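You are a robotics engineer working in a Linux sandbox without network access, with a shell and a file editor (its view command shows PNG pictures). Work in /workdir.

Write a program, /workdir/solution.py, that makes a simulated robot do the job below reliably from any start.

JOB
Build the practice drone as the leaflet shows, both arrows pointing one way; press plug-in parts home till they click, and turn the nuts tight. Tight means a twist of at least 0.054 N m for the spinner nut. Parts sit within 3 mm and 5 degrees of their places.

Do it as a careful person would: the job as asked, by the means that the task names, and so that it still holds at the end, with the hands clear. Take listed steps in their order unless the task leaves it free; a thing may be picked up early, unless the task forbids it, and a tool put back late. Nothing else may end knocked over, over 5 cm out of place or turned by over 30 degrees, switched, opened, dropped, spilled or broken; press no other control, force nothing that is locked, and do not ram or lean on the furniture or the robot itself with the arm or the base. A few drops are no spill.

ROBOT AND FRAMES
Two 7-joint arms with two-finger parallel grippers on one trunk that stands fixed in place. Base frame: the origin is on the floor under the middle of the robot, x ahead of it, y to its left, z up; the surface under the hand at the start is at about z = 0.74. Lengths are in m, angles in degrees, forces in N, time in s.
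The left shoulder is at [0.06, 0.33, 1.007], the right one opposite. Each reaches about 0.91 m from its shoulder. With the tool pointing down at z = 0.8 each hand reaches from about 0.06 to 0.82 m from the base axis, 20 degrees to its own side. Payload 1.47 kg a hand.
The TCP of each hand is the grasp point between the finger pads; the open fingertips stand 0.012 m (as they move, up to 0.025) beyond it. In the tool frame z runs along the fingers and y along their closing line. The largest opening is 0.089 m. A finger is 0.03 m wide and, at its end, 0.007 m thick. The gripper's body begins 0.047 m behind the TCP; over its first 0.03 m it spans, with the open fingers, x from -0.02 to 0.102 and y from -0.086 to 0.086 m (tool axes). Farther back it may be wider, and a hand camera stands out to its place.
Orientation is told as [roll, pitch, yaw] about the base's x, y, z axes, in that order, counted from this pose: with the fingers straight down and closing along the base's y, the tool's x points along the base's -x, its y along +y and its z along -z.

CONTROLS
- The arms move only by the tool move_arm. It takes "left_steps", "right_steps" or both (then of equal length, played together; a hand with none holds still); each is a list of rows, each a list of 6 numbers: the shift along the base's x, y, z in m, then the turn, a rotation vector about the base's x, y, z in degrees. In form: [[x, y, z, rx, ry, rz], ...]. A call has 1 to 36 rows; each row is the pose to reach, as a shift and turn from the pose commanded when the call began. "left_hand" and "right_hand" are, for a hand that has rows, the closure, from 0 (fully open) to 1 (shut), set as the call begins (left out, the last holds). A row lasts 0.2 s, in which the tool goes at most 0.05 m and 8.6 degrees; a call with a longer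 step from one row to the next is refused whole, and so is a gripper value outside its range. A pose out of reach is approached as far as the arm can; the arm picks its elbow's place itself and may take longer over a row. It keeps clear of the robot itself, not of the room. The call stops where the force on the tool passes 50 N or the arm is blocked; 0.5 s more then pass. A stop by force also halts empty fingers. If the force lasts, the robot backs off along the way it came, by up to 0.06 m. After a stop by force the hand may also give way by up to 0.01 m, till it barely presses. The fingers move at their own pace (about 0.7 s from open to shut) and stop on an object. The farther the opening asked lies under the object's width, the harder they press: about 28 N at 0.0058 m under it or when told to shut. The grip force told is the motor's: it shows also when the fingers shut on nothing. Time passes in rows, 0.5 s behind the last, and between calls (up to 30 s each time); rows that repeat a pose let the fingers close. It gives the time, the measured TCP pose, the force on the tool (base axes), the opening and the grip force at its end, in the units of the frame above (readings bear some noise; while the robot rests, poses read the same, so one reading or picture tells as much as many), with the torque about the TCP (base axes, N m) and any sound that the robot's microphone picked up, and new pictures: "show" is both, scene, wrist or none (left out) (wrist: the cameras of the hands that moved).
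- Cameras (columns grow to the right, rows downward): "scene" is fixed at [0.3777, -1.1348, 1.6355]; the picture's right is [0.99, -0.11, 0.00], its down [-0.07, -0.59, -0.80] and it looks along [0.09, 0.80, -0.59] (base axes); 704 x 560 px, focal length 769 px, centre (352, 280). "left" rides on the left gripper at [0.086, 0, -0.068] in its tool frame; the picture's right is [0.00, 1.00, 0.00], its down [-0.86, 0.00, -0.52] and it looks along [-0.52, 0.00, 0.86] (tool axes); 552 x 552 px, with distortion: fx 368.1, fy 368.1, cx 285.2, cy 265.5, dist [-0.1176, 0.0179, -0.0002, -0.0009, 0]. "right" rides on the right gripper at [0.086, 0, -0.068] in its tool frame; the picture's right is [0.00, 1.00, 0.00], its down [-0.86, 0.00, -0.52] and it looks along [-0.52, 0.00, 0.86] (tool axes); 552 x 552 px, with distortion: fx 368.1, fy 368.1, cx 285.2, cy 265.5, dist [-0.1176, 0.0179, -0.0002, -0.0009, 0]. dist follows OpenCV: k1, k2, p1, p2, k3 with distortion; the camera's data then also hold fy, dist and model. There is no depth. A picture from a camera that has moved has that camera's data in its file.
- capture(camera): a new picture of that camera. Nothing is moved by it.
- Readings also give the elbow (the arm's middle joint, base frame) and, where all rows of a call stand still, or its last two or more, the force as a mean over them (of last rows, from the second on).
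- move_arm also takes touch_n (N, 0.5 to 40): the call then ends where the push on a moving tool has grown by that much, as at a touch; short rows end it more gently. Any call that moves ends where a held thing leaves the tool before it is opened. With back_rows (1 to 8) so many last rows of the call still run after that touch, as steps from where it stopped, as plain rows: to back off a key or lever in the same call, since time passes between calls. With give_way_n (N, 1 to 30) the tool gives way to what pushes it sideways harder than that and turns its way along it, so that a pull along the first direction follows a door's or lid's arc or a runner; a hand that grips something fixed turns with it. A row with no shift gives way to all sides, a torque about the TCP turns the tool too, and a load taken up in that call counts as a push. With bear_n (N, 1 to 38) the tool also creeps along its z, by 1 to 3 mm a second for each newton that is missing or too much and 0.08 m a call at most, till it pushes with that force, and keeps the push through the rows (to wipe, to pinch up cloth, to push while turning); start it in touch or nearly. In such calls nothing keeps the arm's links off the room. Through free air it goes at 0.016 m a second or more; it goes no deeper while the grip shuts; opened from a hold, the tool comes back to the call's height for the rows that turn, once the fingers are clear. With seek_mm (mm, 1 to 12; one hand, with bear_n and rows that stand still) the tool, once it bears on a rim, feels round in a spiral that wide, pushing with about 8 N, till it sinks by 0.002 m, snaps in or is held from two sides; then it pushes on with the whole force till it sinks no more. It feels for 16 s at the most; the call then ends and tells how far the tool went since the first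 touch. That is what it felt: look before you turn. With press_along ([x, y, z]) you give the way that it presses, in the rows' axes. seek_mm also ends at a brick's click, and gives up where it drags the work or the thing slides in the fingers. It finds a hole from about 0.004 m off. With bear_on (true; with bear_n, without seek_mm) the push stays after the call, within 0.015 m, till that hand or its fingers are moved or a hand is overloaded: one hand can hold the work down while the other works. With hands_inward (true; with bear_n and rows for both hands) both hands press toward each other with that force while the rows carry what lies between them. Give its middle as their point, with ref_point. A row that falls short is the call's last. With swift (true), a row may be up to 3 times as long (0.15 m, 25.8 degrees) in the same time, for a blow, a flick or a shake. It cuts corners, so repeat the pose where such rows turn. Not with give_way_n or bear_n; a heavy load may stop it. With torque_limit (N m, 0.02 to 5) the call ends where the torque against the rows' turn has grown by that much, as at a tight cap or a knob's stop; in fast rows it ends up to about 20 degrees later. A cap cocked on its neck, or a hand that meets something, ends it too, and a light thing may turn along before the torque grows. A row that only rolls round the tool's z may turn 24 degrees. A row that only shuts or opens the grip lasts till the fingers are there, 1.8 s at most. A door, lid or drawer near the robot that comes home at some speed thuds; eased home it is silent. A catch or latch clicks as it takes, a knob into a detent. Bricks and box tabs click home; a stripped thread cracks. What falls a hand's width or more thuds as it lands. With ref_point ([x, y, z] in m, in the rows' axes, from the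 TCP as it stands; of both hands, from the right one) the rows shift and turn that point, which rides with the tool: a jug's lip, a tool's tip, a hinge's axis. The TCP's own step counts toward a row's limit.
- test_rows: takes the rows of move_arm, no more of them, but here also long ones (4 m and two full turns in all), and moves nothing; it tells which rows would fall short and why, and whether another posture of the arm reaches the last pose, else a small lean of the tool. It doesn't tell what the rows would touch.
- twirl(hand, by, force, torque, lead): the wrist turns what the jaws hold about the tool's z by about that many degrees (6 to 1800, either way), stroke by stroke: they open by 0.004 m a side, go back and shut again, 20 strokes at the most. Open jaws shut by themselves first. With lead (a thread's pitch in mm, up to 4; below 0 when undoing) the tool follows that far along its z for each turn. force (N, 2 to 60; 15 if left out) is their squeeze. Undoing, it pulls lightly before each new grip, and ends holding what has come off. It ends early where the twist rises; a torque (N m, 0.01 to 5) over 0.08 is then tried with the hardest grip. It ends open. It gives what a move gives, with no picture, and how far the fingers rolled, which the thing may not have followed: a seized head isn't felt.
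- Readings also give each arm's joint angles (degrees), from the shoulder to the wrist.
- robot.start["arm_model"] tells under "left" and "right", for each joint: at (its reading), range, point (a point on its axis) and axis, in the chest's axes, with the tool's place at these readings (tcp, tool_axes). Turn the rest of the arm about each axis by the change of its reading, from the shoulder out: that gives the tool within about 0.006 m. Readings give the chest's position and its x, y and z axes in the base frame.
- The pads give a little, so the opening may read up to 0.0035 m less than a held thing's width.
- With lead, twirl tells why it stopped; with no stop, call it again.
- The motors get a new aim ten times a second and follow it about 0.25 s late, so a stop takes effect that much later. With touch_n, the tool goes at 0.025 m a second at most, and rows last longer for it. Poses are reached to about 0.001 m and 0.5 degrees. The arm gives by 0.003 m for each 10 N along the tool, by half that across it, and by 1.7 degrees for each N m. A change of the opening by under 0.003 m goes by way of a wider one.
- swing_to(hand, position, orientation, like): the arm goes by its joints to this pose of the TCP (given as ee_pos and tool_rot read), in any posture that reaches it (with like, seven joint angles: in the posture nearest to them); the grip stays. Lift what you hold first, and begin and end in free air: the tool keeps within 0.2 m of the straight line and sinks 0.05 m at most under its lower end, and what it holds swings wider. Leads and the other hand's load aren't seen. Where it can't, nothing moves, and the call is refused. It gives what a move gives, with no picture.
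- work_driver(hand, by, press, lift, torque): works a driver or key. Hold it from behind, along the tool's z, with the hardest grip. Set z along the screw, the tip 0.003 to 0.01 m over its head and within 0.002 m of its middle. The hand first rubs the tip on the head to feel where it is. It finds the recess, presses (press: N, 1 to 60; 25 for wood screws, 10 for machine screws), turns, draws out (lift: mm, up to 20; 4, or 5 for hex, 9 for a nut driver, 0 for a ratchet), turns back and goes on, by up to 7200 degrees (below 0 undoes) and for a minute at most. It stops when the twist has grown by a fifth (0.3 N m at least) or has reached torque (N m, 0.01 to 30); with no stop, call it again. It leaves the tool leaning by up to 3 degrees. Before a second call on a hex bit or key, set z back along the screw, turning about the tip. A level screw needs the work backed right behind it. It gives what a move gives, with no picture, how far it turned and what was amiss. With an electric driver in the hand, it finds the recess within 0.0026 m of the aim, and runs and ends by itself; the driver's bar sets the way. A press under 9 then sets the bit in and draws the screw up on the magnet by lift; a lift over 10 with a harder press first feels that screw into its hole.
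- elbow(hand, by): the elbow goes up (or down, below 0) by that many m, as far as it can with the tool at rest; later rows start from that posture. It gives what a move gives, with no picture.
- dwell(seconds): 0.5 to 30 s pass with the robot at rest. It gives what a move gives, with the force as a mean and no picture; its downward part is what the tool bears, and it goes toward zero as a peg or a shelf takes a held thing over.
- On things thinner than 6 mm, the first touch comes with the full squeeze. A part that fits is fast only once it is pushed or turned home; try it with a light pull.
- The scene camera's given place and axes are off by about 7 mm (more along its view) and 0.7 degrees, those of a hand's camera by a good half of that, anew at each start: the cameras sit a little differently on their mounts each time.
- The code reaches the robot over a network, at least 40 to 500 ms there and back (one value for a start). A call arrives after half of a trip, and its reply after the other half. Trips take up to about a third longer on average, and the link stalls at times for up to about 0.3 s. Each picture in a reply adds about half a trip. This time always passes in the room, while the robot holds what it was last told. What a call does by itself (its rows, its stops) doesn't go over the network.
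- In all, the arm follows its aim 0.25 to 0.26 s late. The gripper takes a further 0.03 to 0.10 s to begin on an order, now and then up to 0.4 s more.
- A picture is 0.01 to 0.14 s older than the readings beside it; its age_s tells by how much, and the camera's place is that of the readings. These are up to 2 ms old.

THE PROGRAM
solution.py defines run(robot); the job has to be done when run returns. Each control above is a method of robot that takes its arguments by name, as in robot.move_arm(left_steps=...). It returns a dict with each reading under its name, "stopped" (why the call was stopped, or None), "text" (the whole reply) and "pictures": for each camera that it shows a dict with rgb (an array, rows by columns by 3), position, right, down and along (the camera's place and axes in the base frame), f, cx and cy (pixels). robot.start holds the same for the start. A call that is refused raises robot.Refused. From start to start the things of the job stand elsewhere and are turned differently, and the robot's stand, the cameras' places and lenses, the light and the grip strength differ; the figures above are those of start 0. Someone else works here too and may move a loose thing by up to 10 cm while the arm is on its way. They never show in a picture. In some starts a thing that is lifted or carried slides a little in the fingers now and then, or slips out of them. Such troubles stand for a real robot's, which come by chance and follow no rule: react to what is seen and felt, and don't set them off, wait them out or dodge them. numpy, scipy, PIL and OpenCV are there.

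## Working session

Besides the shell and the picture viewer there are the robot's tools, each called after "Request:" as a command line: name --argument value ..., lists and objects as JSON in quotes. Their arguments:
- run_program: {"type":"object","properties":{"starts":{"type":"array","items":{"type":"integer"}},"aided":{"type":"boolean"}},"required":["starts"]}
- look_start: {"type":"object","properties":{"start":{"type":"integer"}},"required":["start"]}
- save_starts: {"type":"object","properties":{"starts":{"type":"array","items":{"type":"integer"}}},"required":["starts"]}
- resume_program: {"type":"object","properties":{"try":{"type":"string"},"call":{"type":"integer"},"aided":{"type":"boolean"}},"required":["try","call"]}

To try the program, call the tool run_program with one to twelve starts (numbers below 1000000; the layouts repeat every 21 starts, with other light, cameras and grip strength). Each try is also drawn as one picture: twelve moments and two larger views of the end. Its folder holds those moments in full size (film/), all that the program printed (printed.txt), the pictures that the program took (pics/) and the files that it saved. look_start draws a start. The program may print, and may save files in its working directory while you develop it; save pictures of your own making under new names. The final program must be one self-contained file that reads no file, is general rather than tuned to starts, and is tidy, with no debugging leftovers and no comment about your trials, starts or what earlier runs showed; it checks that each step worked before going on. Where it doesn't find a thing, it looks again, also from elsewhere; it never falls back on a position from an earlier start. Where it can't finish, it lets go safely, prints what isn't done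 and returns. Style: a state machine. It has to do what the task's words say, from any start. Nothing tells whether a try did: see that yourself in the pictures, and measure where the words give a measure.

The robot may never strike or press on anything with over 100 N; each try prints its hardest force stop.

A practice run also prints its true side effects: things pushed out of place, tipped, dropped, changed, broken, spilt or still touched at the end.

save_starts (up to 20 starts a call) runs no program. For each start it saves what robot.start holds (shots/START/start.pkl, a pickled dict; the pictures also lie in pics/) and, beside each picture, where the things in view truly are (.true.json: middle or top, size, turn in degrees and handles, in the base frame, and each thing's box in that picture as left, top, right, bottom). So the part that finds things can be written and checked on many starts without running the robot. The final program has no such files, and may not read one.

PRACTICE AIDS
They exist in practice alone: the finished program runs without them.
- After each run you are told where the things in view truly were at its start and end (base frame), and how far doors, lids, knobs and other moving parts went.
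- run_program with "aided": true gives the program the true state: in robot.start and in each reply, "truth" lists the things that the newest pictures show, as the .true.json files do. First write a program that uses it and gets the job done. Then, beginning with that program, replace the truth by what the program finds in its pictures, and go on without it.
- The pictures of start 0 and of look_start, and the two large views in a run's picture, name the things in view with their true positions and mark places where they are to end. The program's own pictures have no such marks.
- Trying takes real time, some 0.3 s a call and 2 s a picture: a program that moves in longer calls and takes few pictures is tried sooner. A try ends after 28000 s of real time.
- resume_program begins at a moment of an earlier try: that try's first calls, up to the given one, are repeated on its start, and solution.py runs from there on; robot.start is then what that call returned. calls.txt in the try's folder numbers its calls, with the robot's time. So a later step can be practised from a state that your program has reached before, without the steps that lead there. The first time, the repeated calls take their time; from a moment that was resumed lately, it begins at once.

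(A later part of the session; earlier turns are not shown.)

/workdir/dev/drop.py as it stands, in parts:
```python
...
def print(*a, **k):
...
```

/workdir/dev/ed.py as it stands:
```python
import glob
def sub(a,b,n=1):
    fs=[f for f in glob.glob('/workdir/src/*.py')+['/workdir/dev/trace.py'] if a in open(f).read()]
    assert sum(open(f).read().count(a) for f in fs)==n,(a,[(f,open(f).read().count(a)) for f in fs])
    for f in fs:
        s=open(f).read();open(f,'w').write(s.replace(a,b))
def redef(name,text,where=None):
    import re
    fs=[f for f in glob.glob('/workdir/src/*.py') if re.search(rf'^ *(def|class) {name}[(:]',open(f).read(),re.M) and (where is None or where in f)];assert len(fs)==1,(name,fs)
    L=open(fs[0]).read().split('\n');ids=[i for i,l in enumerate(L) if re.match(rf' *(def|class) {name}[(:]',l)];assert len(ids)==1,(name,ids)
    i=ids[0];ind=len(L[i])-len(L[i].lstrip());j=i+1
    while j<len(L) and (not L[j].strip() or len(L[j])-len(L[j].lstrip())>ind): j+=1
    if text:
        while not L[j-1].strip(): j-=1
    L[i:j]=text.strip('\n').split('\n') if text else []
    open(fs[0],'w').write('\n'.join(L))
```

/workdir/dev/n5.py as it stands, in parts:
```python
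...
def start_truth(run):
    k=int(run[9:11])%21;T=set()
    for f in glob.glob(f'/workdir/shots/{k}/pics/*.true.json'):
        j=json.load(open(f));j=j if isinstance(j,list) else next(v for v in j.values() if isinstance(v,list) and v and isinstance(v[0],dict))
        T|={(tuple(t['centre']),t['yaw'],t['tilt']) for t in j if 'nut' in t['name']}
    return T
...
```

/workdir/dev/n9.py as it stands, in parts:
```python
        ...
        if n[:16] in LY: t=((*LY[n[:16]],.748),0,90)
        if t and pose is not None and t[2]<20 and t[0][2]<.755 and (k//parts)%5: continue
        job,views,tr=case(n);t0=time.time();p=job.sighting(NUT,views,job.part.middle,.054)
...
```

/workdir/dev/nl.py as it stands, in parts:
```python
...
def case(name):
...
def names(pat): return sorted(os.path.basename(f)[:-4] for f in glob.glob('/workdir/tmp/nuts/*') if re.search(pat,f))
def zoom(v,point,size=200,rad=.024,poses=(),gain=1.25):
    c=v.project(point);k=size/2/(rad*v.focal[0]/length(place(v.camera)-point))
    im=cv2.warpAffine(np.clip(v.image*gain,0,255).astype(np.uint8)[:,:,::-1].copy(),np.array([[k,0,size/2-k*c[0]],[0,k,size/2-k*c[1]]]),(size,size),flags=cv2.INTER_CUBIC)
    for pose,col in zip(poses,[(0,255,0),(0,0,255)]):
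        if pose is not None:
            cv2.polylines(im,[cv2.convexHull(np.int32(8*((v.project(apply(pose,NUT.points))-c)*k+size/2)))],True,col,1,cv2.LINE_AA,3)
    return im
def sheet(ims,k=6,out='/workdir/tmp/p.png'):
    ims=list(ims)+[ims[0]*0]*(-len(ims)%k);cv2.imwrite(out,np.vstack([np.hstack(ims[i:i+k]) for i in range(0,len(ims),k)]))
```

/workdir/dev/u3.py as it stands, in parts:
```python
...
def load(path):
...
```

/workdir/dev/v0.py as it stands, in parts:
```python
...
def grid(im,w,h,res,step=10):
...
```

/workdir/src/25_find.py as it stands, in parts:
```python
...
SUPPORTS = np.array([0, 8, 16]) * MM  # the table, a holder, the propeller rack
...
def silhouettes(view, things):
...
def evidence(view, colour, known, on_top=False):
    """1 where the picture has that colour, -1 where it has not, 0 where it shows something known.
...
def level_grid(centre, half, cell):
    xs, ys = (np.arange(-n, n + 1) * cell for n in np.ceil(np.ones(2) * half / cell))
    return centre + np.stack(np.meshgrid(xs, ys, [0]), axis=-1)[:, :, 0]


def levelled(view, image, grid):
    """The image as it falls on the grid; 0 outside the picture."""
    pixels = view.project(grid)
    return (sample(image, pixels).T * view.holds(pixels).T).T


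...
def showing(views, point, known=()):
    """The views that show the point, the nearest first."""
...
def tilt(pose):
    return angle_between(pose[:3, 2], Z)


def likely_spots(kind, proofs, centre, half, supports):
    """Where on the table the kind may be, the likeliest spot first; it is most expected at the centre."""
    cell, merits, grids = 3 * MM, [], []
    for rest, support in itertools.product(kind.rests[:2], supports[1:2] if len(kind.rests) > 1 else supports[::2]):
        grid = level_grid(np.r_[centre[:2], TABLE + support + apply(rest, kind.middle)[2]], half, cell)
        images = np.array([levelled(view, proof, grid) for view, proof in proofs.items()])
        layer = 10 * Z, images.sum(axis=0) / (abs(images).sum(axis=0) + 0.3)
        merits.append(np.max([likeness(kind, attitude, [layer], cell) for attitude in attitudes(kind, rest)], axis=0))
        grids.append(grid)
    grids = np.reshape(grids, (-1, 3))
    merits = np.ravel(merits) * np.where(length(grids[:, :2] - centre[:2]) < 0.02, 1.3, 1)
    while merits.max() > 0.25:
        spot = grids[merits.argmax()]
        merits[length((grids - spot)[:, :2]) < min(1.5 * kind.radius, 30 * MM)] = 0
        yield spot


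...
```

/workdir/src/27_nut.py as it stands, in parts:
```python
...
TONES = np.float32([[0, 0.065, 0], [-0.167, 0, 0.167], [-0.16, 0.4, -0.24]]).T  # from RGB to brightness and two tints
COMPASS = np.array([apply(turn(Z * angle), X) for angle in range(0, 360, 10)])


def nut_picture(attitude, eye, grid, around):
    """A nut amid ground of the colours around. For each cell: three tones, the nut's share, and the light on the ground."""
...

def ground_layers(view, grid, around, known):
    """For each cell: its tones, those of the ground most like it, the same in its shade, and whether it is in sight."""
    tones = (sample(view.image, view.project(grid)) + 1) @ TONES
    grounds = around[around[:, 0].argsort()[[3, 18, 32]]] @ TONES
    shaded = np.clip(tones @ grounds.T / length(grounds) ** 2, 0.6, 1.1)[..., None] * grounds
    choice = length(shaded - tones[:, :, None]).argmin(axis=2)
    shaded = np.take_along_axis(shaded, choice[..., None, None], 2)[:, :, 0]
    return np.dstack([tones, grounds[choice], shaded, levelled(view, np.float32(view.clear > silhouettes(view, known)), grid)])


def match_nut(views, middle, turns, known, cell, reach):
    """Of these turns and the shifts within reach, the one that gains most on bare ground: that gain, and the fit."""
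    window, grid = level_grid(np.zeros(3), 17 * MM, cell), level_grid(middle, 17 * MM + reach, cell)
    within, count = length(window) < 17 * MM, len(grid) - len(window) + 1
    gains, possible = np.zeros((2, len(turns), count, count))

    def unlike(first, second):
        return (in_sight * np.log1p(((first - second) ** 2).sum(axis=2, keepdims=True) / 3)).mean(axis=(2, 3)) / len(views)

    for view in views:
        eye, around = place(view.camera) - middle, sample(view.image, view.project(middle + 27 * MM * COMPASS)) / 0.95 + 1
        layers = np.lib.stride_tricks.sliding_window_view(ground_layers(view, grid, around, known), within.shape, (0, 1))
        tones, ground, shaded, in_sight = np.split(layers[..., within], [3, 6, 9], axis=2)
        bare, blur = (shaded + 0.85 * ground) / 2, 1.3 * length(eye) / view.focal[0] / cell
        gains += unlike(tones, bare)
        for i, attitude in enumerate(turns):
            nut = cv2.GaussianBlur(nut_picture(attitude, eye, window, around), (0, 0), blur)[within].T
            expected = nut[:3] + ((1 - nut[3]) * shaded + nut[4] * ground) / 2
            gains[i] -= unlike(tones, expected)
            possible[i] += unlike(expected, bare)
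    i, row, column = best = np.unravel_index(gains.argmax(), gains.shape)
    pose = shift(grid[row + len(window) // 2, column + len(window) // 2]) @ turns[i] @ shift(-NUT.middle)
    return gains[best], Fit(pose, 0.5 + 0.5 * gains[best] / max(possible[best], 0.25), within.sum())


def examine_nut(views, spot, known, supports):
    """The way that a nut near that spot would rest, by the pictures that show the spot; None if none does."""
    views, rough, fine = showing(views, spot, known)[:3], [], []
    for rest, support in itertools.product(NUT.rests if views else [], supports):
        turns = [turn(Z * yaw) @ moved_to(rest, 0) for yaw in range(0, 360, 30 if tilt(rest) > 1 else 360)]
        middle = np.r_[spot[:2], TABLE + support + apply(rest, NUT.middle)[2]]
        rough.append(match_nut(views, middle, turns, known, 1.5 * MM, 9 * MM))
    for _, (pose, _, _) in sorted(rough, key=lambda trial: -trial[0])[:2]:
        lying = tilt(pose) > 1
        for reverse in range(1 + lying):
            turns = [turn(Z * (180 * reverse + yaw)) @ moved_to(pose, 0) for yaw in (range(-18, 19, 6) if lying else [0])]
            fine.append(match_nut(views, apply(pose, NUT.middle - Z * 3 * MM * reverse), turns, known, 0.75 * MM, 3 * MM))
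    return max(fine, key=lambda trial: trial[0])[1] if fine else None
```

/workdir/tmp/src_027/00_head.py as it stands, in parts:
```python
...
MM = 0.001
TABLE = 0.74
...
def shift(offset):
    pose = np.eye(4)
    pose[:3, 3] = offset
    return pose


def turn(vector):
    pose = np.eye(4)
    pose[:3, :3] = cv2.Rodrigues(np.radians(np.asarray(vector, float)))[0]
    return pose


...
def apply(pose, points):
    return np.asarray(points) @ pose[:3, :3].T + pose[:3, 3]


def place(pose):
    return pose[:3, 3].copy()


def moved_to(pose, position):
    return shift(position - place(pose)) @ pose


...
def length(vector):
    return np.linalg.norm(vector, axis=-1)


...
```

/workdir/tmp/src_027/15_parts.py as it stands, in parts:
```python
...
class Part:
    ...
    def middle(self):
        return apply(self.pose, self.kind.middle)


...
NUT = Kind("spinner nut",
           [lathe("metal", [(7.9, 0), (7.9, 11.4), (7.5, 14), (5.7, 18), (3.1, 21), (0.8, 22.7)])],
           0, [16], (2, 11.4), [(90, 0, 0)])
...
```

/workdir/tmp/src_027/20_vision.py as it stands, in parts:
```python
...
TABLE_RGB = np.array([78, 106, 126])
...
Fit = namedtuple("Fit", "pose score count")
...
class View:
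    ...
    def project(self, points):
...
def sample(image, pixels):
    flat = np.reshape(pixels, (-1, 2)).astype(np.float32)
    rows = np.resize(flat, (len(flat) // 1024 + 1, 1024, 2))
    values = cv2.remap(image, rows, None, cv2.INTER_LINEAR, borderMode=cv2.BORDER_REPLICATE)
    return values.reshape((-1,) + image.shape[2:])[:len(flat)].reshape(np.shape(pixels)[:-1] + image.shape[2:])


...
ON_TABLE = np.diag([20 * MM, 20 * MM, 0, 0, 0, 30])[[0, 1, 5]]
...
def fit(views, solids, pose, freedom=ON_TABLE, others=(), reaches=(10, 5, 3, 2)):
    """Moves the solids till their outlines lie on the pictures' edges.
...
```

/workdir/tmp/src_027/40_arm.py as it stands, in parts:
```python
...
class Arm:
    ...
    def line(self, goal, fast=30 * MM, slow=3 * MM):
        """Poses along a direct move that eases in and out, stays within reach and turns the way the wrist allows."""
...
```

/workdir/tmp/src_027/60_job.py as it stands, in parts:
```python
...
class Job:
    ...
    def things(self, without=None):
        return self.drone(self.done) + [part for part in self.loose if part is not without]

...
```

View /workdir/tmp/p.png

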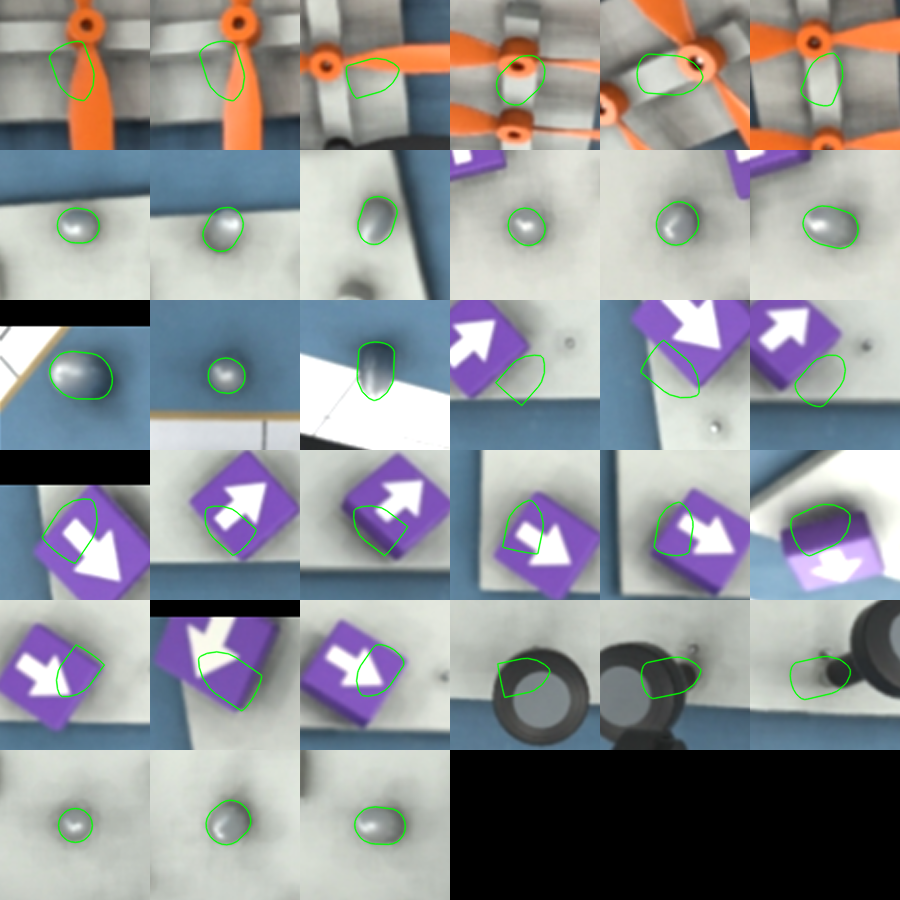

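```bash
cd /workdir/dev; python - <<'EOF'
from ed import *
redef('ground_layers','''
def ground_layers(view, grid, known):
    """The ground's colours around the grid; and for each cell its tones, those of the ground most like it, 
    that ground in a like shade, and whether the cell is in sight."""
    image, free = view.image + 1, np.float32(view.clear > silhouettes(view, known))
    ring = (grid.mean(axis=(0, 1)) + 27 * MM * COMPASS)[None]
    around, bare = sample(image, view.project(ring[0])) / 0.95, levelled(view, free, ring)[0] > 0.9
    around[~bare] = np.median(around[bare], axis=0) if bare.any() else TABLE_RGB
    tones, grounds = sample(image, view.project(grid)) @ TONES, around[around[:, 0].argsort()[[3, 18, 32]]] @ TONES
    shaded = np.clip(tones @ grounds.T / length(grounds) ** 2, 0.6, 1.1)[..., None] * grounds
    choice = length(shaded - tones[:, :, None]).argmin(axis=2)
    shaded = np.take_along_axis(shaded, choice[..., None, None], 2)[:, :, 0]
    return around, np.dstack([tones, grounds[choice], shaded, levelled(view, free, grid)])
''')
sub('''        eye, around = place(view.camera) - middle, sample(view.image, view.project(middle + 27 * MM * COMPASS)) / 0.95 + 1
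        layers = np.lib.stride_tricks.sliding_window_view(ground_layers(view, grid, around, known), within.shape, (0, 1))
''','''        eye, (around, layers) = place(view.camera) - middle, ground_layers(view, grid, known)
        layers = np.lib.stride_tricks.sliding_window_view(layers, within.shape, (0, 1))
''')
sub("gains, possible = np.zeros((2,","gains, possible, shown, inner = np.zeros((4,")
sub('''            possible[i] += unlike(expected, bare)
''','''            possible[i] += unlike(expected, bare)
            shown[i] += in_sight[:, :, 0] @ nut[3] / nut[3].sum() / len(views)
            inner[i] += unlike(tones, expected)
''')
sub("Fit(pose, 0.5 + 0.5 * gains[best] / max(possible[best], 0.25), within.sum())","Fit(pose, 0.5 + 0.5 * gains[best] / max(possible[best], 0.25), (gains[best],possible[best],shown[best],inner[best]))")
EOF
cat > n11.py <<'EOF'
from n5 import *
mid=lambda p:apply(p,NUT.middle);R=[];part=int(sys.argv[1])
LY={'027_start48_0496':(.7250,-.1415),'027_start48_0520':(.7355,-.2472),'027_start48_0548':(.7245,-.2528),'027_start48_0828':(.8022,-.4703),'027_start48_0947':(.5707,-.2751),'027_start48_0990':(.4098,-.1924)}
S={s[0]:s for s in pickle.load(open('../tmp/nutset.pkl','rb'))}
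for k,n in enumerate(names('survey|inspect|search')):
    if k%2!=part: continue
    if 'inspect' in n:
        t=S[n][2]
        if t and S[n][1] is not None and t[2]<20 and t[0][2]<.755 and (k//2)%6: continue
    job,views,tr=case(n)
    if 'survey' in n: known=[p for p in job.things() if p.kind is not NUT];area=job.ground.area;cnt=12;T=[t[0] for t in start_truth(n)]
    else:
        known=job.things(job.part);area=job.ground.area if 'search' in n else (job.part.middle,.054);cnt=7
        T=[t[0] for t in tr]+[(*v,.748) for v in LY.values() if '027_start48' in n]+([] if tr else [t[0] for t in start_truth(n)])
    proofs={v:evidence(v,'metal',known) for v in views}
    for rank,spot in enumerate(itertools.islice(likely_spots(NUT,proofs,*area,SUPPORTS),cnt)):
        f=examine_nut(views,spot,known,SUPPORTS)
        if not f: continue
        p=mid(f.pose);V=showing(views,spot,known)[:3]
        e=fit(V,NUT.solids,f.pose,ON_TABLE/10,known,(3,2))
        R.append((n,rank,f.pose,min(length(p-t) for t in T)/MM,tilt(f.pose),*f.count,e.score,min(length(mid(e.pose)-t) for t in T)/MM))
pickle.dump(R,open(f'../tmp/nf{part}.pkl','wb'))
EOF
export OMP_NUM_THREADS=1 OPENBLAS_NUM_THREADS=1; time (python n11.py 0 & python n11.py 1; wait)
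```

```text
real	8m36.742s
user	14m42.611s
sys	0m1.188s
```

```bash
cd /workdir/dev; cat > n12.py <<'EOF'
import pickle,numpy as np,cv2
R=pickle.load(open('../tmp/nf0.pkl','rb'))+pickle.load(open('../tmp/nf1.pkl','rb'))
A=np.array([(r[1],*r[3:]) for r in R]);rank,d,tl,g,po,sh,inn,es,de=A.T;rel=g/np.maximum(po,1e-3)
z=np.array([r[2][2,3] for r in R]);ty=np.array([r[0][17:] for r in R])
real=d<4;ph=d>15
if __name__=='__main__':
  print(real.sum(),ph.sum(),(~real&~ph).sum())
  ims=[]
  for x,y,lab in ((rel*.5+.5,es,'rel vs edge'),(rel*.5+.5,sh,'rel vs shown'),(rel*.5+.5,inn,'rel vs resid'),(.5+.5*g/np.maximum(inn+g,1e-3),es,'gain/null vs edge')):
    im=np.full((420,420,3),255,np.uint8);cv2.putText(im,lab,(5,15),0,.5,0)
    for k in range(11): cv2.line(im,(10+40*k,10),(10+40*k,410),(230,)*3 if k!=5 else (150,)*3);cv2.line(im,(10,10+40*k),(410,10+40*k),(230,)*3 if k!=5 else (150,)*3)
    for i in np.argsort(real):
        c=(0,0,255) if ph[i] else (200,200,0) if not real[i] else (0,160,0) if z[i]<.745 or tl[i]>20 else (255,0,0)
        cv2.circle(im,(int(10+400*np.clip(x[i],0,1)),int(410-400*np.clip(y[i],0,1))),2,c,-1)
    ims.append(im)
  cv2.imwrite('../tmp/p.png',np.vstack([np.hstack(ims[:2]),np.hstack(ims[2:])]))
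  for m,l in ((real&(tl<20)&(z<.745),'up'),(real&(tl<20)&(z>.745),'ho'),(real&(tl>20),'ly')):
    m=m&(ty=='inspect');print(l,m.sum(),np.percentile(d[m],[50,90,100]).round(1),np.percentile(de[m],[50,90,100]).round(1))
EOF
python n12.py
```

```text
255 410 6
up 29 [1.1 1.8 2.1] [0.8 1.  1.3]
ho 27 [1.  1.3 1.5] [0.8 1.2 1.5]
ly 16 [0.5 1.3 1.5] [0.6 0.9 1.5]
```

View /workdir/tmp/p.png

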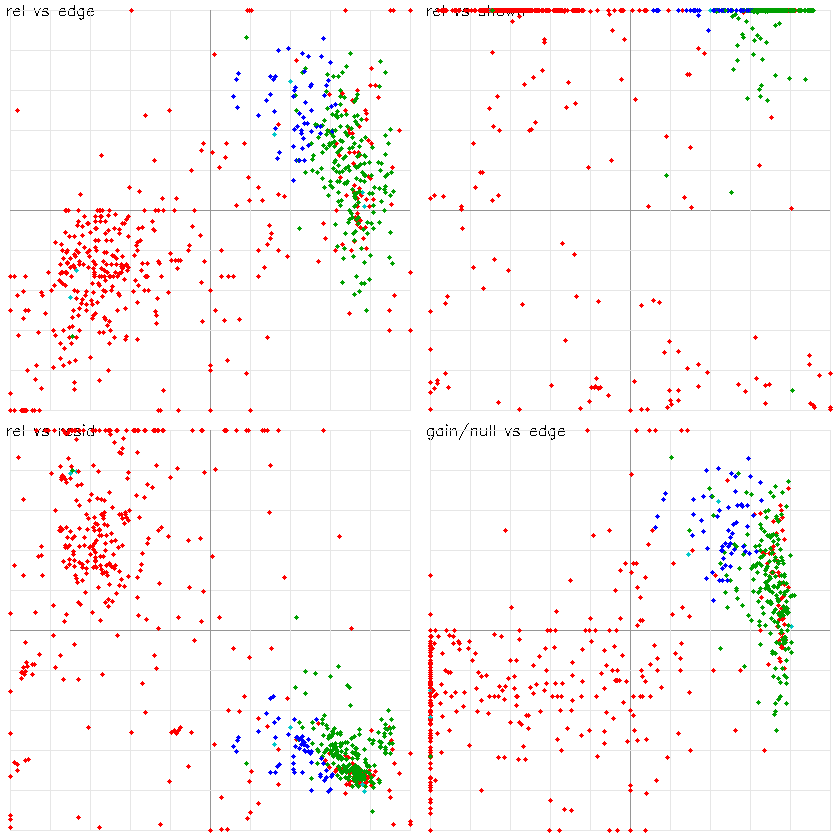

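```bash
cd /workdir/dev; cat > n13.py <<'EOF'
from n5 import *
import n12
from n12 import R,g,po,inn,sh,es,real,ph,ty,rank
q=sh*g/np.maximum(np.maximum(po,inn+g),1e-3)
s=.3+.45*q+.35*es
print('real',np.percentile(s[real],[0,1,2,5,25,50,75]).round(2),np.sort(s[real])[:10].round(2))
print('rank of real in survey',np.bincount(rank[real&(ty=='survey')].astype(int)),'other',np.bincount(rank[real&(ty!='survey')].astype(int)))
I=[i for i in np.argsort(-s) if ph[i] and s[i]>.5];print(s[I].round(2))
I=sorted([i for i in I if s[i]<.76]+[i for i in np.argsort(s) if real[i]][:6],key=lambda i:R[i][0]);ims=[]
for i in I:
    job,views,tr=case(R[i][0]);p=apply(R[i][2],NUT.middle);V=showing(views,p) or views
    im=zoom(V[0],p,120,.035,[R[i][2]]);cv2.putText(im,f'{s[i]:.2f} {R[i][0][17:20]}'+'R'*int(real[i]),(2,12),0,.45,(0,255,255));ims.append((s[i],im))
sheet([im for _,im in sorted(ims,key=lambda t:-t[0])],8)
EOF
python n13.py
```

```text
real [0.06 0.62 0.65 0.69 0.76 0.8  0.84] [0.06 0.54 0.62 0.63 0.64 0.65 0.66 0.66 0.67 0.67]
rank of real in survey [40 40 40 36  0  0  1] other [94  1  2  0  0  1]
[0.96 0.92 0.92 0.92 0.91 0.91 0.9  0.89 0.89 0.89 0.87 0.87 0.87 0.87 0.86 0.86 0.86 0.86 0.85 0.85 0.85 0.85 0.84 0.84 0.84 0.84 0.84 0.83 0.83 0.83 0.83 0.82 0.82 0.82 0.82 0.82 0.81 0.81 0.81 0.81 0.8  0.8  0.8
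 0.8  0.8  0.8  0.8  0.8  0.8  0.79 0.79 0.79 0.77 0.76 0.74 0.69 0.66 0.65 0.65 0.65 0.65 0.65 0.65 0.64 0.64 0.62 0.61 0.61 0.58 0.56 0.56 0.56 0.56 0.55 0.55 0.54 0.54 0.54 0.54 0.53 0.53 0.53 0.53 0.52 0.52 0.51
 0.51 0.51 0.51 0.51]
```

View /workdir/tmp/p.png

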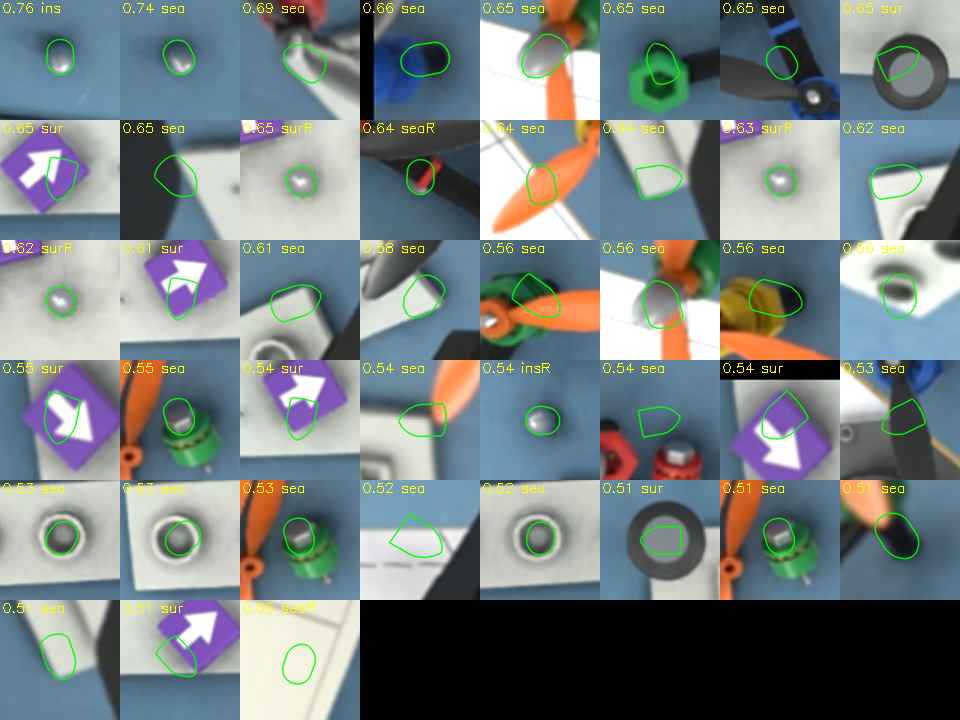

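```bash
cd /workdir/dev; cat > n14.py <<'EOF'
from n5 import *
from n12 import R,g,po,inn,sh,es,real,ph,ty,rank
q=g/np.maximum(np.maximum(po,inn+g),1e-3)
s=.3+sh*(.5*q+.3*es)
print(np.sort(s[real])[:14].round(2),np.percentile(s[real],[25,50,75]).round(2));print(np.sort(s[ph&(s<.78)])[::-1][:20].round(2))
ims=[]
for i in [i for i in np.argsort(s) if real[i]][1:5]:
    job,views,tr=case(R[i][0]);p=apply(R[i][2],NUT.middle);V=showing(views,p)[:2];print(R[i][0],q[i].round(2),sh[i].round(2),es[i].round(2))
    r=[zoom(v,p,120,.035,[R[i][2]]) for v in V];ims+=r+[r[0]*0]*(2-len(r))
job,views,tr=case('027_start54_00');p=np.array([.351,-.07,.751]);known=[p for p in job.things() if p.kind is not NUT]
print([ (x.kind.name,x.middle.round(3)) for x in job.loose if length(x.middle-p)<.08])
V=showing(views,p,known)[:8]
ims+=[zoom(v,p,120,.035) for v in V]
for v in V:
    e=evidence(v,'metal',known);v.developed=np.uint16(64*np.dstack([e*90+100]*3));ims.append(zoom(v,p,120,.035))
sheet(ims,8)
EOF
python n14.py
```

```text
[0.01 0.32 0.52 0.53 0.59 0.59 0.61 0.63 0.64 0.66 0.66 0.67 0.67 0.67] [0.75 0.8  0.84]
[0.78 0.77 0.75 0.59 0.57 0.57 0.57 0.55 0.53 0.52 0.52 0.5  0.5  0.5  0.49 0.49 0.47 0.47 0.47 0.44]
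026_start41_0733_inspect 0.61 0.05 0.66
026_start41_1255_inspect 0.18 0.59 0.93
026_start41_1249_search 0.45 0.54 0.67
027_start49_0004_survey 0.13 1.0 0.76
[]
```

View /workdir/tmp/p.png

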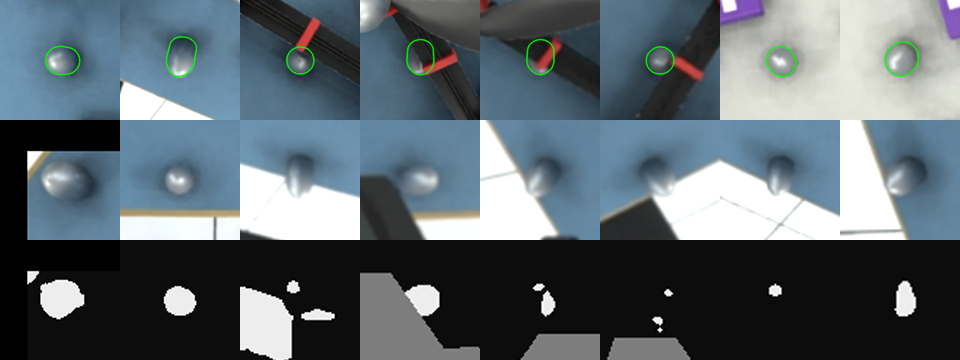

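```bash
cd /workdir/dev; python - <<'EOF'
from ed import *
redef('ground_layers','''
def ground_layers(view, grid, known):
    """The ground's colours round the grid, and for each cell: its tones, the likest ground, that in its shade, and 1 if in sight."""
    image, free = view.image + 1, np.float32(view.clear > silhouettes(view, known))
    ring = (grid.mean(axis=(0, 1)) + 27 * MM * COMPASS)[None]
    around, bare = sample(image, view.project(ring[0])) / 0.95, levelled(view, free, ring)[0] > 0.9
    around[~bare] = np.median(around[bare], axis=0) if bare.any() else TABLE_RGB
    tones, grounds = sample(image, view.project(grid)) @ TONES, around[around[:, 0].argsort()[[3, 18, 32]]] @ TONES
    shaded = np.clip(tones @ grounds.T / length(grounds) ** 2, 0.6, 1.1)[..., None] * grounds
    choice = length(shaded - tones[:, :, None]).argmin(axis=2)
    shaded = np.take_along_axis(shaded, choice[..., None, None], 2)[:, :, 0]
    return around, np.dstack([tones, grounds[choice], shaded, levelled(view, free, grid)])
''')
redef('match_nut','''
def match_nut(views, middle, turns, known, cell, reach):
    """Of these turns and the shifts within reach, the one that explains most of what bare ground does not."""
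    window, grid = level_grid(np.zeros(3), 17 * MM, cell), level_grid(middle, 17 * MM + reach, cell)
    within, count = length(window) < 17 * MM, len(grid) - len(window) + 1
    before, after, contrast, shown = np.zeros((4, len(turns), count, count))

    def unlike(first, second):
        return (in_sight * np.log1p(((first - second) ** 2).sum(axis=2, keepdims=True) / 3)).mean(axis=(2, 3))

    for view in views:
        eye, (around, layers) = place(view.camera) - middle, ground_layers(view, grid, known)
        layers = np.lib.stride_tricks.sliding_window_view(layers, within.shape, (0, 1))
        tones, ground, shaded, in_sight = np.split(layers[..., within], [3, 6, 9], axis=2)
        bare, blur = (shaded + 0.85 * ground) / 2, 1.3 * length(eye) / view.focal[0] / cell
        before += unlike(tones, bare)
        for i, attitude in enumerate(turns):
            nut = cv2.GaussianBlur(nut_picture(attitude, eye, window, around), (0, 0), blur)[within].T
            expected = nut[:3] + ((1 - nut[3]) * shaded + nut[4] * ground) / 2
            after[i] += unlike(tones, expected)
            contrast[i] += unlike(expected, bare)
            shown[i] += in_sight[:, :, 0] @ nut[3] / nut[3].sum() / len(views)
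    i, row, column = best = np.unravel_index((before - after).argmax(), after.shape)
    pose = shift(grid[row + len(window) // 2, column + len(window) // 2]) @ turns[i] @ shift(-NUT.middle)
    gain = before[best] - after[best]
    return Match(pose, gain, gain / max(before[best], contrast[best], 1e-3), shown[best])
''')
redef('examine_nut','''
def examine_nut(views, spot, known, supports):
    """The way of resting near that spot that best explains the pictures; None if none shows the spot."""
    views, rough, fine = showing(views, spot, known)[:3], [], []
    if not views:
        return None
    for rest, support in itertools.product(NUT.rests, supports):
        turns = [turn(Z * yaw) @ moved_to(rest, 0) for yaw in range(0, 360, 30 if tilt(rest) > 1 else 360)]
        middle = np.r_[spot[:2], TABLE + support + apply(rest, NUT.middle)[2]]
        rough.append(match_nut(views, middle, turns, known, 1.5 * MM, 9 * MM))
    for pose, *_ in sorted(rough, key=lambda match: -match.gain)[:2]:
        lying = tilt(pose) > 1
        for reverse in range(1 + lying):
            turns = [turn(Z * (180 * reverse + yaw)) @ moved_to(pose, 0) for yaw in (range(-18, 19, 6) if lying else [0])]
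            fine.append(match_nut(views, apply(pose, NUT.middle - Z * 3 * MM * reverse), turns, known, 0.75 * MM, 3 * MM))
    best = max(fine, key=lambda match: match.gain)
    found = fit(views, NUT.solids, best.pose, ON_TABLE / 20, known, (3, 2))
    return found._replace(score=0.3 + min(best.shown / 0.6, 1) * (0.5 * best.share + 0.3 * found.score))
''')
sub('''COMPASS = np.array([apply(turn(Z * angle), X) for angle in range(0, 360, 10)])
''','''COMPASS = np.array([apply(turn(Z * angle), X) for angle in range(0, 360, 10)])

Match = namedtuple("Match", "pose gain share shown")  # what it explains, the same as a share, the share of the nut in sight
''')
sub("while merits.max() > 0.25:","while merits.max() > (0.1 if kind is NUT else 0.25):")
EOF
export OMP_NUM_THREADS=1 OPENBLAS_NUM_THREADS=1; (python n9.py survey 0 2 > ../tmp/a0.txt 2>&1 & python n9.py survey 1 2 > ../tmp/a1.txt 2>&1; wait); cat ../tmp/a0.txt ../tmp/a1.txt | sort | tail -45
```

```text
023_start25 4 9s 0.86/2 0.83/1 0.80/2 0.74/1
023_start26 4 10s 0.82/2 0.82/1 0.81/2 0.68/2
023_start27 4 6s 0.86/1 0.83/1 0.80/1 0.78/2
023_start31 4 7s 0.90/1 0.87/1 0.87/2 0.74/2
023_start34 4 5s 0.84/1 0.84/1 0.80/1 0.79/2
023_start35 4 6s 0.91/1 0.88/0 0.87/1 0.86/0
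023_start39 4 6s 0.88/1 0.83/1 0.79/1 0.78/1
023_start40 4 7s 0.79/0 0.75/1 0.67/1 0.67/1
024_start21 4 6s 0.84/1 0.83/1 0.75/0 0.71/1
024_start22 4 5s 0.84/1 0.83/1 0.79/1 0.69/1
024_start24 4 6s 0.87/1 0.82/1 0.80/1 0.74/1
024_start28 4 6s 0.84/1 0.84/1 0.78/0 0.62/0
024_start29 4 7s 0.87/1 0.84/0 0.80/1 0.72/1
024_start32 4 6s 0.89/2 0.80/1 0.78/1 0.75/1
024_start33 4 5s 0.83/0 0.78/1 0.75/1
024_start41 4 6s 0.86/1 0.83/0 0.81/1 0.80/1
025_start42 4 7s 0.85/1 0.84/1 0.82/1 0.67/0
025_start43 4 6s 0.78/1 0.76/1 0.75/0 0.74/1
025_start44 4 7s 0.90/1 0.88/1 0.87/0 0.84/1
025_start51 4 6s 0.88/1 0.86/0 0.82/1 0.77/0
025_start53 4 11s 0.79/1 0.77/1 0.75/1 0.72/1
025_start57 4 9s 0.81/1 0.79/2 0.77/1 0.74/1
025_start58 4 7s 0.82/2 0.80/1 0.78/1 0.72/0
025_start59 4 6s 0.82/1 0.80/1 0.79/1 0.74/1
026_start21 4 7s 0.83/1 0.83/1 0.78/1 0.70/1
026_start22 4 5s 0.85/1 0.83/0 0.77/0 0.71/1
026_start24 4 6s 0.83/1 0.81/1 0.78/1 0.77/1
026_start28 4 7s 0.86/2 0.80/1 0.74/1 0.60/0
026_start29 4 7s 0.85/1 0.85/1 0.77/1 0.70/1
026_start33 4 6s 0.80/0 0.75/1 0.74/1
026_start41 4 6s 0.81/1 0.81/1 0.80/2 0.80/1
026_start53 4 11s 0.80/1 0.79/1 0.76/1 0.71/1
027_start45 4 7s 0.86/1 0.82/1 0.78/1 0.77/2
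027_start46 4 6s 0.86/0 0.82/2 0.80/1 0.77/1
027_start47 4 6s 0.83/1 0.78/2 0.77/2 0.77/1
027_start48 4 5s 0.81/1 0.79/2 0.79/1 0.74/1
027_start49 4 7s 0.86/1 0.84/1 0.78/0 0.60/0
027_start50 4 6s 0.86/1 0.83/1 0.80/0 0.80/1
027_start52 4 7s 0.85/1 0.84/1 0.79/1 0.78/1
027_start54 4 5s 0.80/0 0.79/2 0.77/1
```

```bash
cd /workdir/dev; export OMP_NUM_THREADS=1 OPENBLAS_NUM_THREADS=1; (python n9.py search 0 2 > ../tmp/a0.txt 2>&1 & python n9.py search 1 2 > ../tmp/a1.txt 2>&1; wait); cat ../tmp/a0.txt ../tmp/a1.txt | sort | sed 's/np.float64//g; s/[()]//g; s/_start/_/' 
```

```text
023_26_0613 2 truth [0.478, -0.193, 0.759, 0] new 0.477, -0.192, 0.759, 0 5s
023_26_0627 2 truth [0.478, -0.193, 0.759, 0] new 0.477, -0.192, 0.759, 0 1s
023_26_0641 2 truth [0.478, -0.193, 0.759, 0] new 0.477, -0.192, 0.759, 0 5s
023_26_0655 2 truth [0.478, -0.193, 0.759, 0] new 0.477, -0.192, 0.759, 0 1s
023_26_0669 2 truth [0.478, -0.193, 0.759, 0] new 0.477, -0.192, 0.759, 0 1s
023_26_0683 2 truth [0.478, -0.193, 0.759, 0] new 0.477, -0.192, 0.759, 0 1s
023_26_0697 2 truth [0.478, -0.193, 0.759, 0] new 0.477, -0.192, 0.759, 0 1s
023_26_0711 2 truth [0.478, -0.193, 0.759, 0] new 0.481, -0.191, 0.767, 0 5s
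023_26_0725 2 truth [0.478, -0.193, 0.759, 0] new 0.477, -0.192, 0.759, 0 1s
023_26_0739 2 truth [0.478, -0.193, 0.759, 0] new 0.477, -0.192, 0.759, 0 1s
023_34_0570 2 truth [0.91, -0.15, 0.751, 90] new False 9s
023_34_0577 18 truth [0.91, -0.15, 0.751, 90] new False 19s
023_34_0627 18 truth [0.91, -0.15, 0.751, 90] new False 16s
023_34_0677 18 truth [0.91, -0.15, 0.751, 90] new False 19s
023_34_0727 18 truth [0.91, -0.15, 0.751, 90] new False 19s
023_34_0777 18 truth [0.91, -0.15, 0.751, 90] new False 14s
023_34_0827 18 truth [0.91, -0.15, 0.751, 90] new False 17s
023_34_0877 18 truth [0.91, -0.15, 0.751, 90] new False 16s
023_34_0927 18 truth [0.91, -0.15, 0.751, 90] new False 13s
023_34_0977 18 truth [0.91, -0.15, 0.751, 90] new False 15s
023_34_1027 18 truth [0.91, -0.15, 0.751, 90] new False 14s
023_34_1077 18 truth [0.91, -0.15, 0.751, 90] new False 15s
023_34_1127 18 truth [0.91, -0.15, 0.751, 90] new False 16s
023_40_0562 2 truth [0.431, -0.309, 0.756, 90, 0.763, -0.071, 0.754, 90] new 0.43, -0.308, 0.756, 90 11s
025_51_0782 2 truth ? new 0.619, 0.198, 0.751, 0 1s
025_51_0793 2 truth ? new 0.619, 0.196, 0.751, 0 1s
026_21_0805 2 truth [0.46, -0.184, 0.759, 0] new 0.461, -0.185, 0.759, 0 2s
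026_21_0887 2 truth [0.499, 0.313, 0.748, 90] new 0.499, 0.313, 0.748, 90 1s
026_22_0657 2 truth [0.416, -0.066, 0.759, 0] new 0.416, -0.066, 0.759, 0 1s
026_24_1096 2 truth [0.665, 0.067, 0.789, 0] new 0.735, 0.307, 0.764, 90 3s
026_24_1103 18 truth [0.665, 0.067, 0.789, 0] new False 17s
026_24_1158 2 truth [0.665, 0.067, 0.789, 0] new False 10s
026_24_1165 18 truth [0.665, 0.067, 0.789, 0] new False 15s
026_24_1221 2 truth [0.665, 0.067, 0.789, 0] new False 12s
026_24_1228 18 truth [0.665, 0.067, 0.789, 0] new False 17s
026_24_1283 2 truth [0.665, 0.067, 0.789, 0] new False 11s
026_24_1290 18 truth [0.665, 0.067, 0.789, 0] new False 18s
026_24_1346 2 truth [0.665, 0.067, 0.789, 0] new False 12s
026_24_1353 18 truth [0.665, 0.067, 0.789, 0] new False 16s
026_24_1408 2 truth [0.665, 0.067, 0.789, 0] new False 11s
026_24_1415 18 truth [0.665, 0.067, 0.789, 0] new False 13s
026_24_1471 2 truth [0.665, 0.067, 0.789, 0] new False 12s
026_24_1478 18 truth [0.665, 0.067, 0.789, 0] new False 18s
026_28_0626 2 truth [0.609, -0.071, 0.748, 90] new 0.609, -0.071, 0.748, 90 1s
026_29_0666 2 truth [0.569, -0.193, 0.748, 90] new 0.57, -0.193, 0.748, 90 1s
026_29_1222 2 truth [0.565, -0.163, 0.79, 0] new False 10s
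026_29_1247 2 truth [0.565, -0.163, 0.79, 0] new False 8s
026_29_1271 2 truth [0.565, -0.163, 0.79, 0] new False 2s
026_29_1277 18 truth [0.565, -0.163, 0.79, 0] new False 13s
026_29_1334 2 truth [0.565, -0.163, 0.79, 0] new False 8s
026_29_1358 2 truth [0.565, -0.163, 0.79, 0] new False 10s
026_29_1365 18 truth [0.565, -0.163, 0.79, 0] new False 17s
026_29_1420 2 truth [0.565, -0.163, 0.79, 0] new False 6s
026_29_1444 2 truth [0.565, -0.163, 0.79, 0] new False 11s
026_29_1451 18 truth [0.565, -0.163, 0.79, 0] new False 19s
026_29_1506 2 truth [0.565, -0.163, 0.79, 0] new False 7s
026_33_0946 2 truth [0.501, -0.321, 0.759, 0, 0.351, -0.07, 0.751, 0] new 0.501, -0.32, 0.759, 0 9s
026_41_0374 2 truth [0.48, 0.098, 0.751, 0] new 0.481, 0.098, 0.751, 0 1s
026_41_0767 2 truth [0.539, -0.104, 0.759, 0] new 0.543, -0.103, 0.767, 0 14s
026_41_1061 2 truth [0.619, -0.226, 0.748, 90] new 0.618, -0.226, 0.748, 90 1s
026_41_1249 2 truth [0.618, 0.033, 0.751, 0] new 0.619, 0.033, 0.751, 0 6s
027_46_0606 2 truth ? new 0.777, -0.366, 0.751, 0 1s
027_48_0492 2 truth ? new 0.724, -0.143, 0.748, 90 1s
027_48_0750 2 truth ? new 0.802, -0.471, 0.748, 90 1s
027_48_0772 2 truth ? new False 9s
027_48_0795 2 truth ? new False 9s
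027_48_0819 2 truth ? new 0.801, -0.473, 0.748, 90 1s
027_48_0943 2 truth ? new 0.571, -0.274, 0.748, 90 1s
027_48_0983 2 truth ? new 0.411, -0.193, 0.748, 90 1s
027_54_0561 2 truth ? new 0.579, 0.221, 0.759, 0 6s
027_54_0585 2 truth ? new False 14s
027_54_0591 18 truth ? new 0.352, -0.069, 0.751, 0 4s
```

```bash
cd /workdir/dev; export OMP_NUM_THREADS=1 OPENBLAS_NUM_THREADS=1; sed -i 's/(k\/\/parts)%5/(k\/\/parts)%1/' n9.py; (python n9.py inspect 0 2 > ../tmp/a0.txt 2>&1 & python n9.py inspect 1 2 > ../tmp/a1.txt 2>&1; wait); cat ../tmp/a0.txt ../tmp/a1.txt | sort | sed 's/np.float64//g; s/array//g; s/[()]//g; s/_start/_/' 
```

```text
027_46_0587 truth [ 0.697, -0.33 ,  0.751], 0 old False new False 0s
027_54_0438 truth [ 0.362, -0.302,  0.751], 0 old [ 0.362, -0.302,  0.751], 0 new False 13s
101 [-0.16  0.06  0.35] 0.7479947216801917
97 [ 0.01 -0.01  0.35] 0.686045025256656
```

```bash
cd /workdir/dev; cat > n15.py <<'EOF'
from n5 import *
job,views,tr=case('027_start54_0438');known=job.things(job.part);p=job.part.middle
proofs={v:evidence(v,'metal',known) for v in views}
for spot in itertools.islice(likely_spots(NUT,proofs,p,.054,SUPPORTS),7):
    f=examine_nut(views,spot,known,SUPPORTS);print(((spot-p)/MM).round(),f and (round(f.score,2),((apply(f.pose,NUT.middle)-p)/MM).round(),tilt(f.pose)))
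for v in views: print(match_nut([v],p,[np.eye(4)],known,.75*MM,3*MM)[1:])
sheet([zoom(v,p,260,.035,[job.part.pose],1) for v in views],2)
EOF
python n15.py
```

```text
[ 0. -3.  8.] (np.float64(0.48), array([ 0., -4.,  8.]), np.float64(0.0))
[-39.  15.   8.] (np.float64(0.24), array([-34.,  24.,   0.]), np.float64(0.0))
[30. 54.  8.] (np.float64(-0.1), array([32., 45., -3.]), np.float64(90.0))
[-30. -24.   8.] (np.float64(0.2), array([-29., -36.,  16.]), np.float64(0.0))
(np.float64(0.11014014482498169), np.float64(0.27950823298693134), np.float64(0.9999998807907104))
(np.float64(0.05717194080352783), np.float64(0.17729483904047935), np.float64(1.0))
```

View /workdir/tmp/p.png

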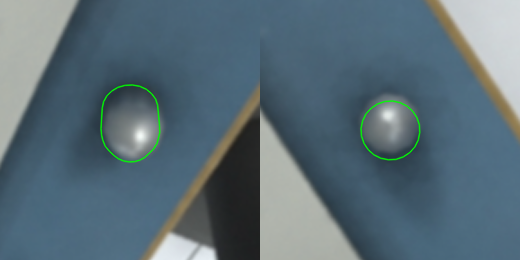

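```bash
cd /workdir/dev; python - <<'EOF'
from ed import *
sub('''            expected = nut[:3] + ((1 - nut[3]) * shaded + nut[4] * ground) / 2
''','''            expected = ((1 - nut[3]) * shaded + nut[4] * ground) / 2
            light = (in_sight * (tones - expected)[:, :, :1]) @ nut[0] / (in_sight @ nut[0] ** 2 + 1)
            expected += np.clip(light, 0.72, 1.08)[..., None] * nut[:3]
''')
EOF
cat > n11.py <<'EOF'
from n5 import *
mid=lambda p:apply(p,NUT.middle);R=[];part=int(sys.argv[1])
LY={'027_start48_0496':(.7250,-.1415),'027_start48_0520':(.7355,-.2472),'027_start48_0548':(.7245,-.2528),'027_start48_0828':(.8022,-.4703),'027_start48_0947':(.5707,-.2751),'027_start48_0990':(.4098,-.1924)}
for k,n in enumerate(names('survey|inspect|search')):
    if k%2!=part or re.match(r'023_start34_(0[6-9]|1)...*search|026_start2[49]_1[2-5].*search|026.*survey',n): continue
    job,views,tr=case(n)
    if 'survey' in n: known=[p for p in job.things() if p.kind is not NUT];area=job.ground.area;cnt=10;T=[t[0] for t in start_truth(n)]
    else:
        known=job.things(job.part);area=job.ground.area if 'search' in n else (job.part.middle,.054);cnt=7 if 'search' in n else 2
        T=[t[0] for t in tr]+[(*v,.748) for v in LY.values() if '027_start48' in n]+([] if tr else [t[0] for t in start_truth(n)])
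    proofs={v:evidence(v,'metal',known) for v in views}
    for rank,spot in enumerate(itertools.islice(likely_spots(NUT,proofs,*area,SUPPORTS),cnt)):
        f=examine_nut(views,spot,known,SUPPORTS)
        if not f: continue
        p=mid(f.pose);R.append((n,rank,f.pose,min(length(p-t) for t in T)/MM,f.score,zoom(showing(views,spot,known)[0],p,100,.03,[f.pose],1.1)))
pickle.dump(R,open(f'../tmp/nf{part}.pkl','wb'))
EOF
cat > n13.py <<'EOF'
from n5 import *
R=pickle.load(open('../tmp/nf0.pkl','rb'))+pickle.load(open('../tmp/nf1.pkl','rb'))
d,s=np.array([r[3:5] for r in R]).T
print('real',np.sort(s[d<3])[:14].round(2),np.percentile(s[d<3],[10,25,50]).round(2),(d<3).sum());print('near',[(r[0][:20],r[1],round(r[3]),round(r[4],2)) for r in R if 3<r[3]<15 and r[4]>.5])
ims=[]
for r in sorted(R,key=lambda r:-r[4]):
    if r[3]>15 and .52<r[4]<.76 or r[3]<3 and r[4]<.66:
        im=r[5];cv2.putText(im,f'{r[4]:.2f} {r[0][17:20]}'+'R'*int(r[3]<3),(2,12),0,.4,(0,255,255));ims.append(im)
sheet(ims,10)
EOF
export OMP_NUM_THREADS=1 OPENBLAS_NUM_THREADS=1; time (python n11.py 0 & python n11.py 1; wait); python n13.py
```

```text
real [0.33 0.34 0.34 0.34 0.35 0.36 0.36 0.37 0.62 0.64 0.64 0.65 0.66 0.67] [0.74 0.79 0.83] 356
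near [('026_start33_0946_sea', 0, 8, np.float64(0.64)), ('026_start41_0767_sea', 2, 8, np.float64(0.65)), ('027_start48_0617_ins', 0, 15, np.float64(0.83)), ('023_start26_0711_sea', 0, 9, np.float64(0.77)), ('025_start43_0452_ins', 0, 9, np.float64(0.57)), ('026_start22_0657_sea', 0, 8, np.float64(0.72)), ('027_start48_0577_ins', 0, 9, np.float64(0.84)), ('027_start48_0640_ins', 0, 15, np.float64(0.82))]
real	7m45.956s
user	13m36.108s
sys	0m0.931s
```

View /workdir/tmp/p.png

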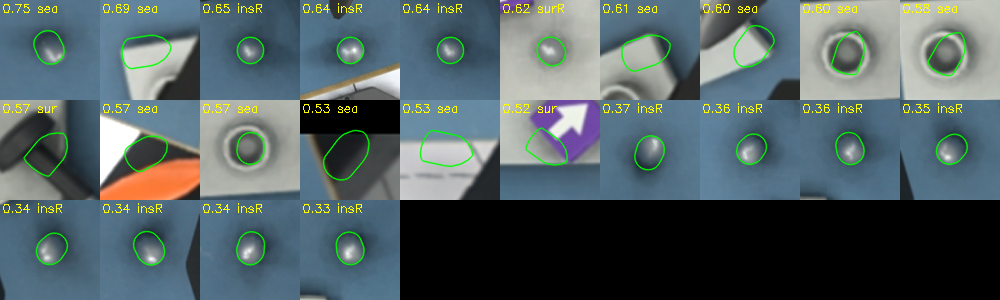

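```bash
cd /workdir/dev; cat > n15.py <<'EOF'
from n5 import *
R=pickle.load(open('../tmp/nf0.pkl','rb'))+pickle.load(open('../tmp/nf1.pkl','rb'))
print([r[1] for r in R if r[3]<3 and r[4]<.5]);ims=[]
for n in sys.argv[1:]:
    job,views,tr=case(n);known=job.things(job.part);r=min((r for r in R if r[0].startswith(n)),key=lambda r:r[3]);c=apply(r[2],NUT.middle)
    p=np.array(min([t[0] for t in tr or start_truth(n)],key=lambda t:length(t-c)));V=showing(views,p,known)[:3]
    print(n,p,len(V),[np.round(match_nut(V,np.r_[p[:2],TABLE+s+NUT.middle[2]],[np.eye(4)],known,.75*MM,7*MM)[1:3],2) for s in SUPPORTS])
    ims+=[zoom(v,p,200,.035,[r[2],shift(p-NUT.middle)],1) for v in V]
sheet(ims,5)
EOF
python n15.py 025_start43_0452 027_start54_0438 026_start33_0946 026_start41_0767 023_start26_0711 026_start22_0657
```

```text
[1, 1, 1, 1, 1, 1, 1, 1]
025_start43_0452 [ 0.37  -0.203  0.759] 2 [array([0.21, 0.25]), array([0.29, 0.34]), array([0.08, 0.07])]
027_start54_0438 [ 0.362 -0.302  0.751] 2 [array([0.52, 0.56]), array([0.3 , 0.27]), array([-0.25, -0.21])]
026_start33_0946 [ 0.501 -0.321  0.759] 2 [array([0.27, 0.33]), array([0.22, 0.37]), array([0.17, 0.28])]
026_start41_0767 [ 0.539 -0.104  0.759] 2 [array([0.18, 0.27]), array([0.25, 0.43]), array([0.31, 0.44])]
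023_start26_0711 [ 0.478 -0.193  0.759] 2 [array([0.26, 0.27]), array([0.46, 0.5 ]), array([0.36, 0.42])]
026_start22_0657 [ 0.416 -0.066  0.759] 2 [array([0.33, 0.42]), array([0.31, 0.44]), array([0.26, 0.37])]
```

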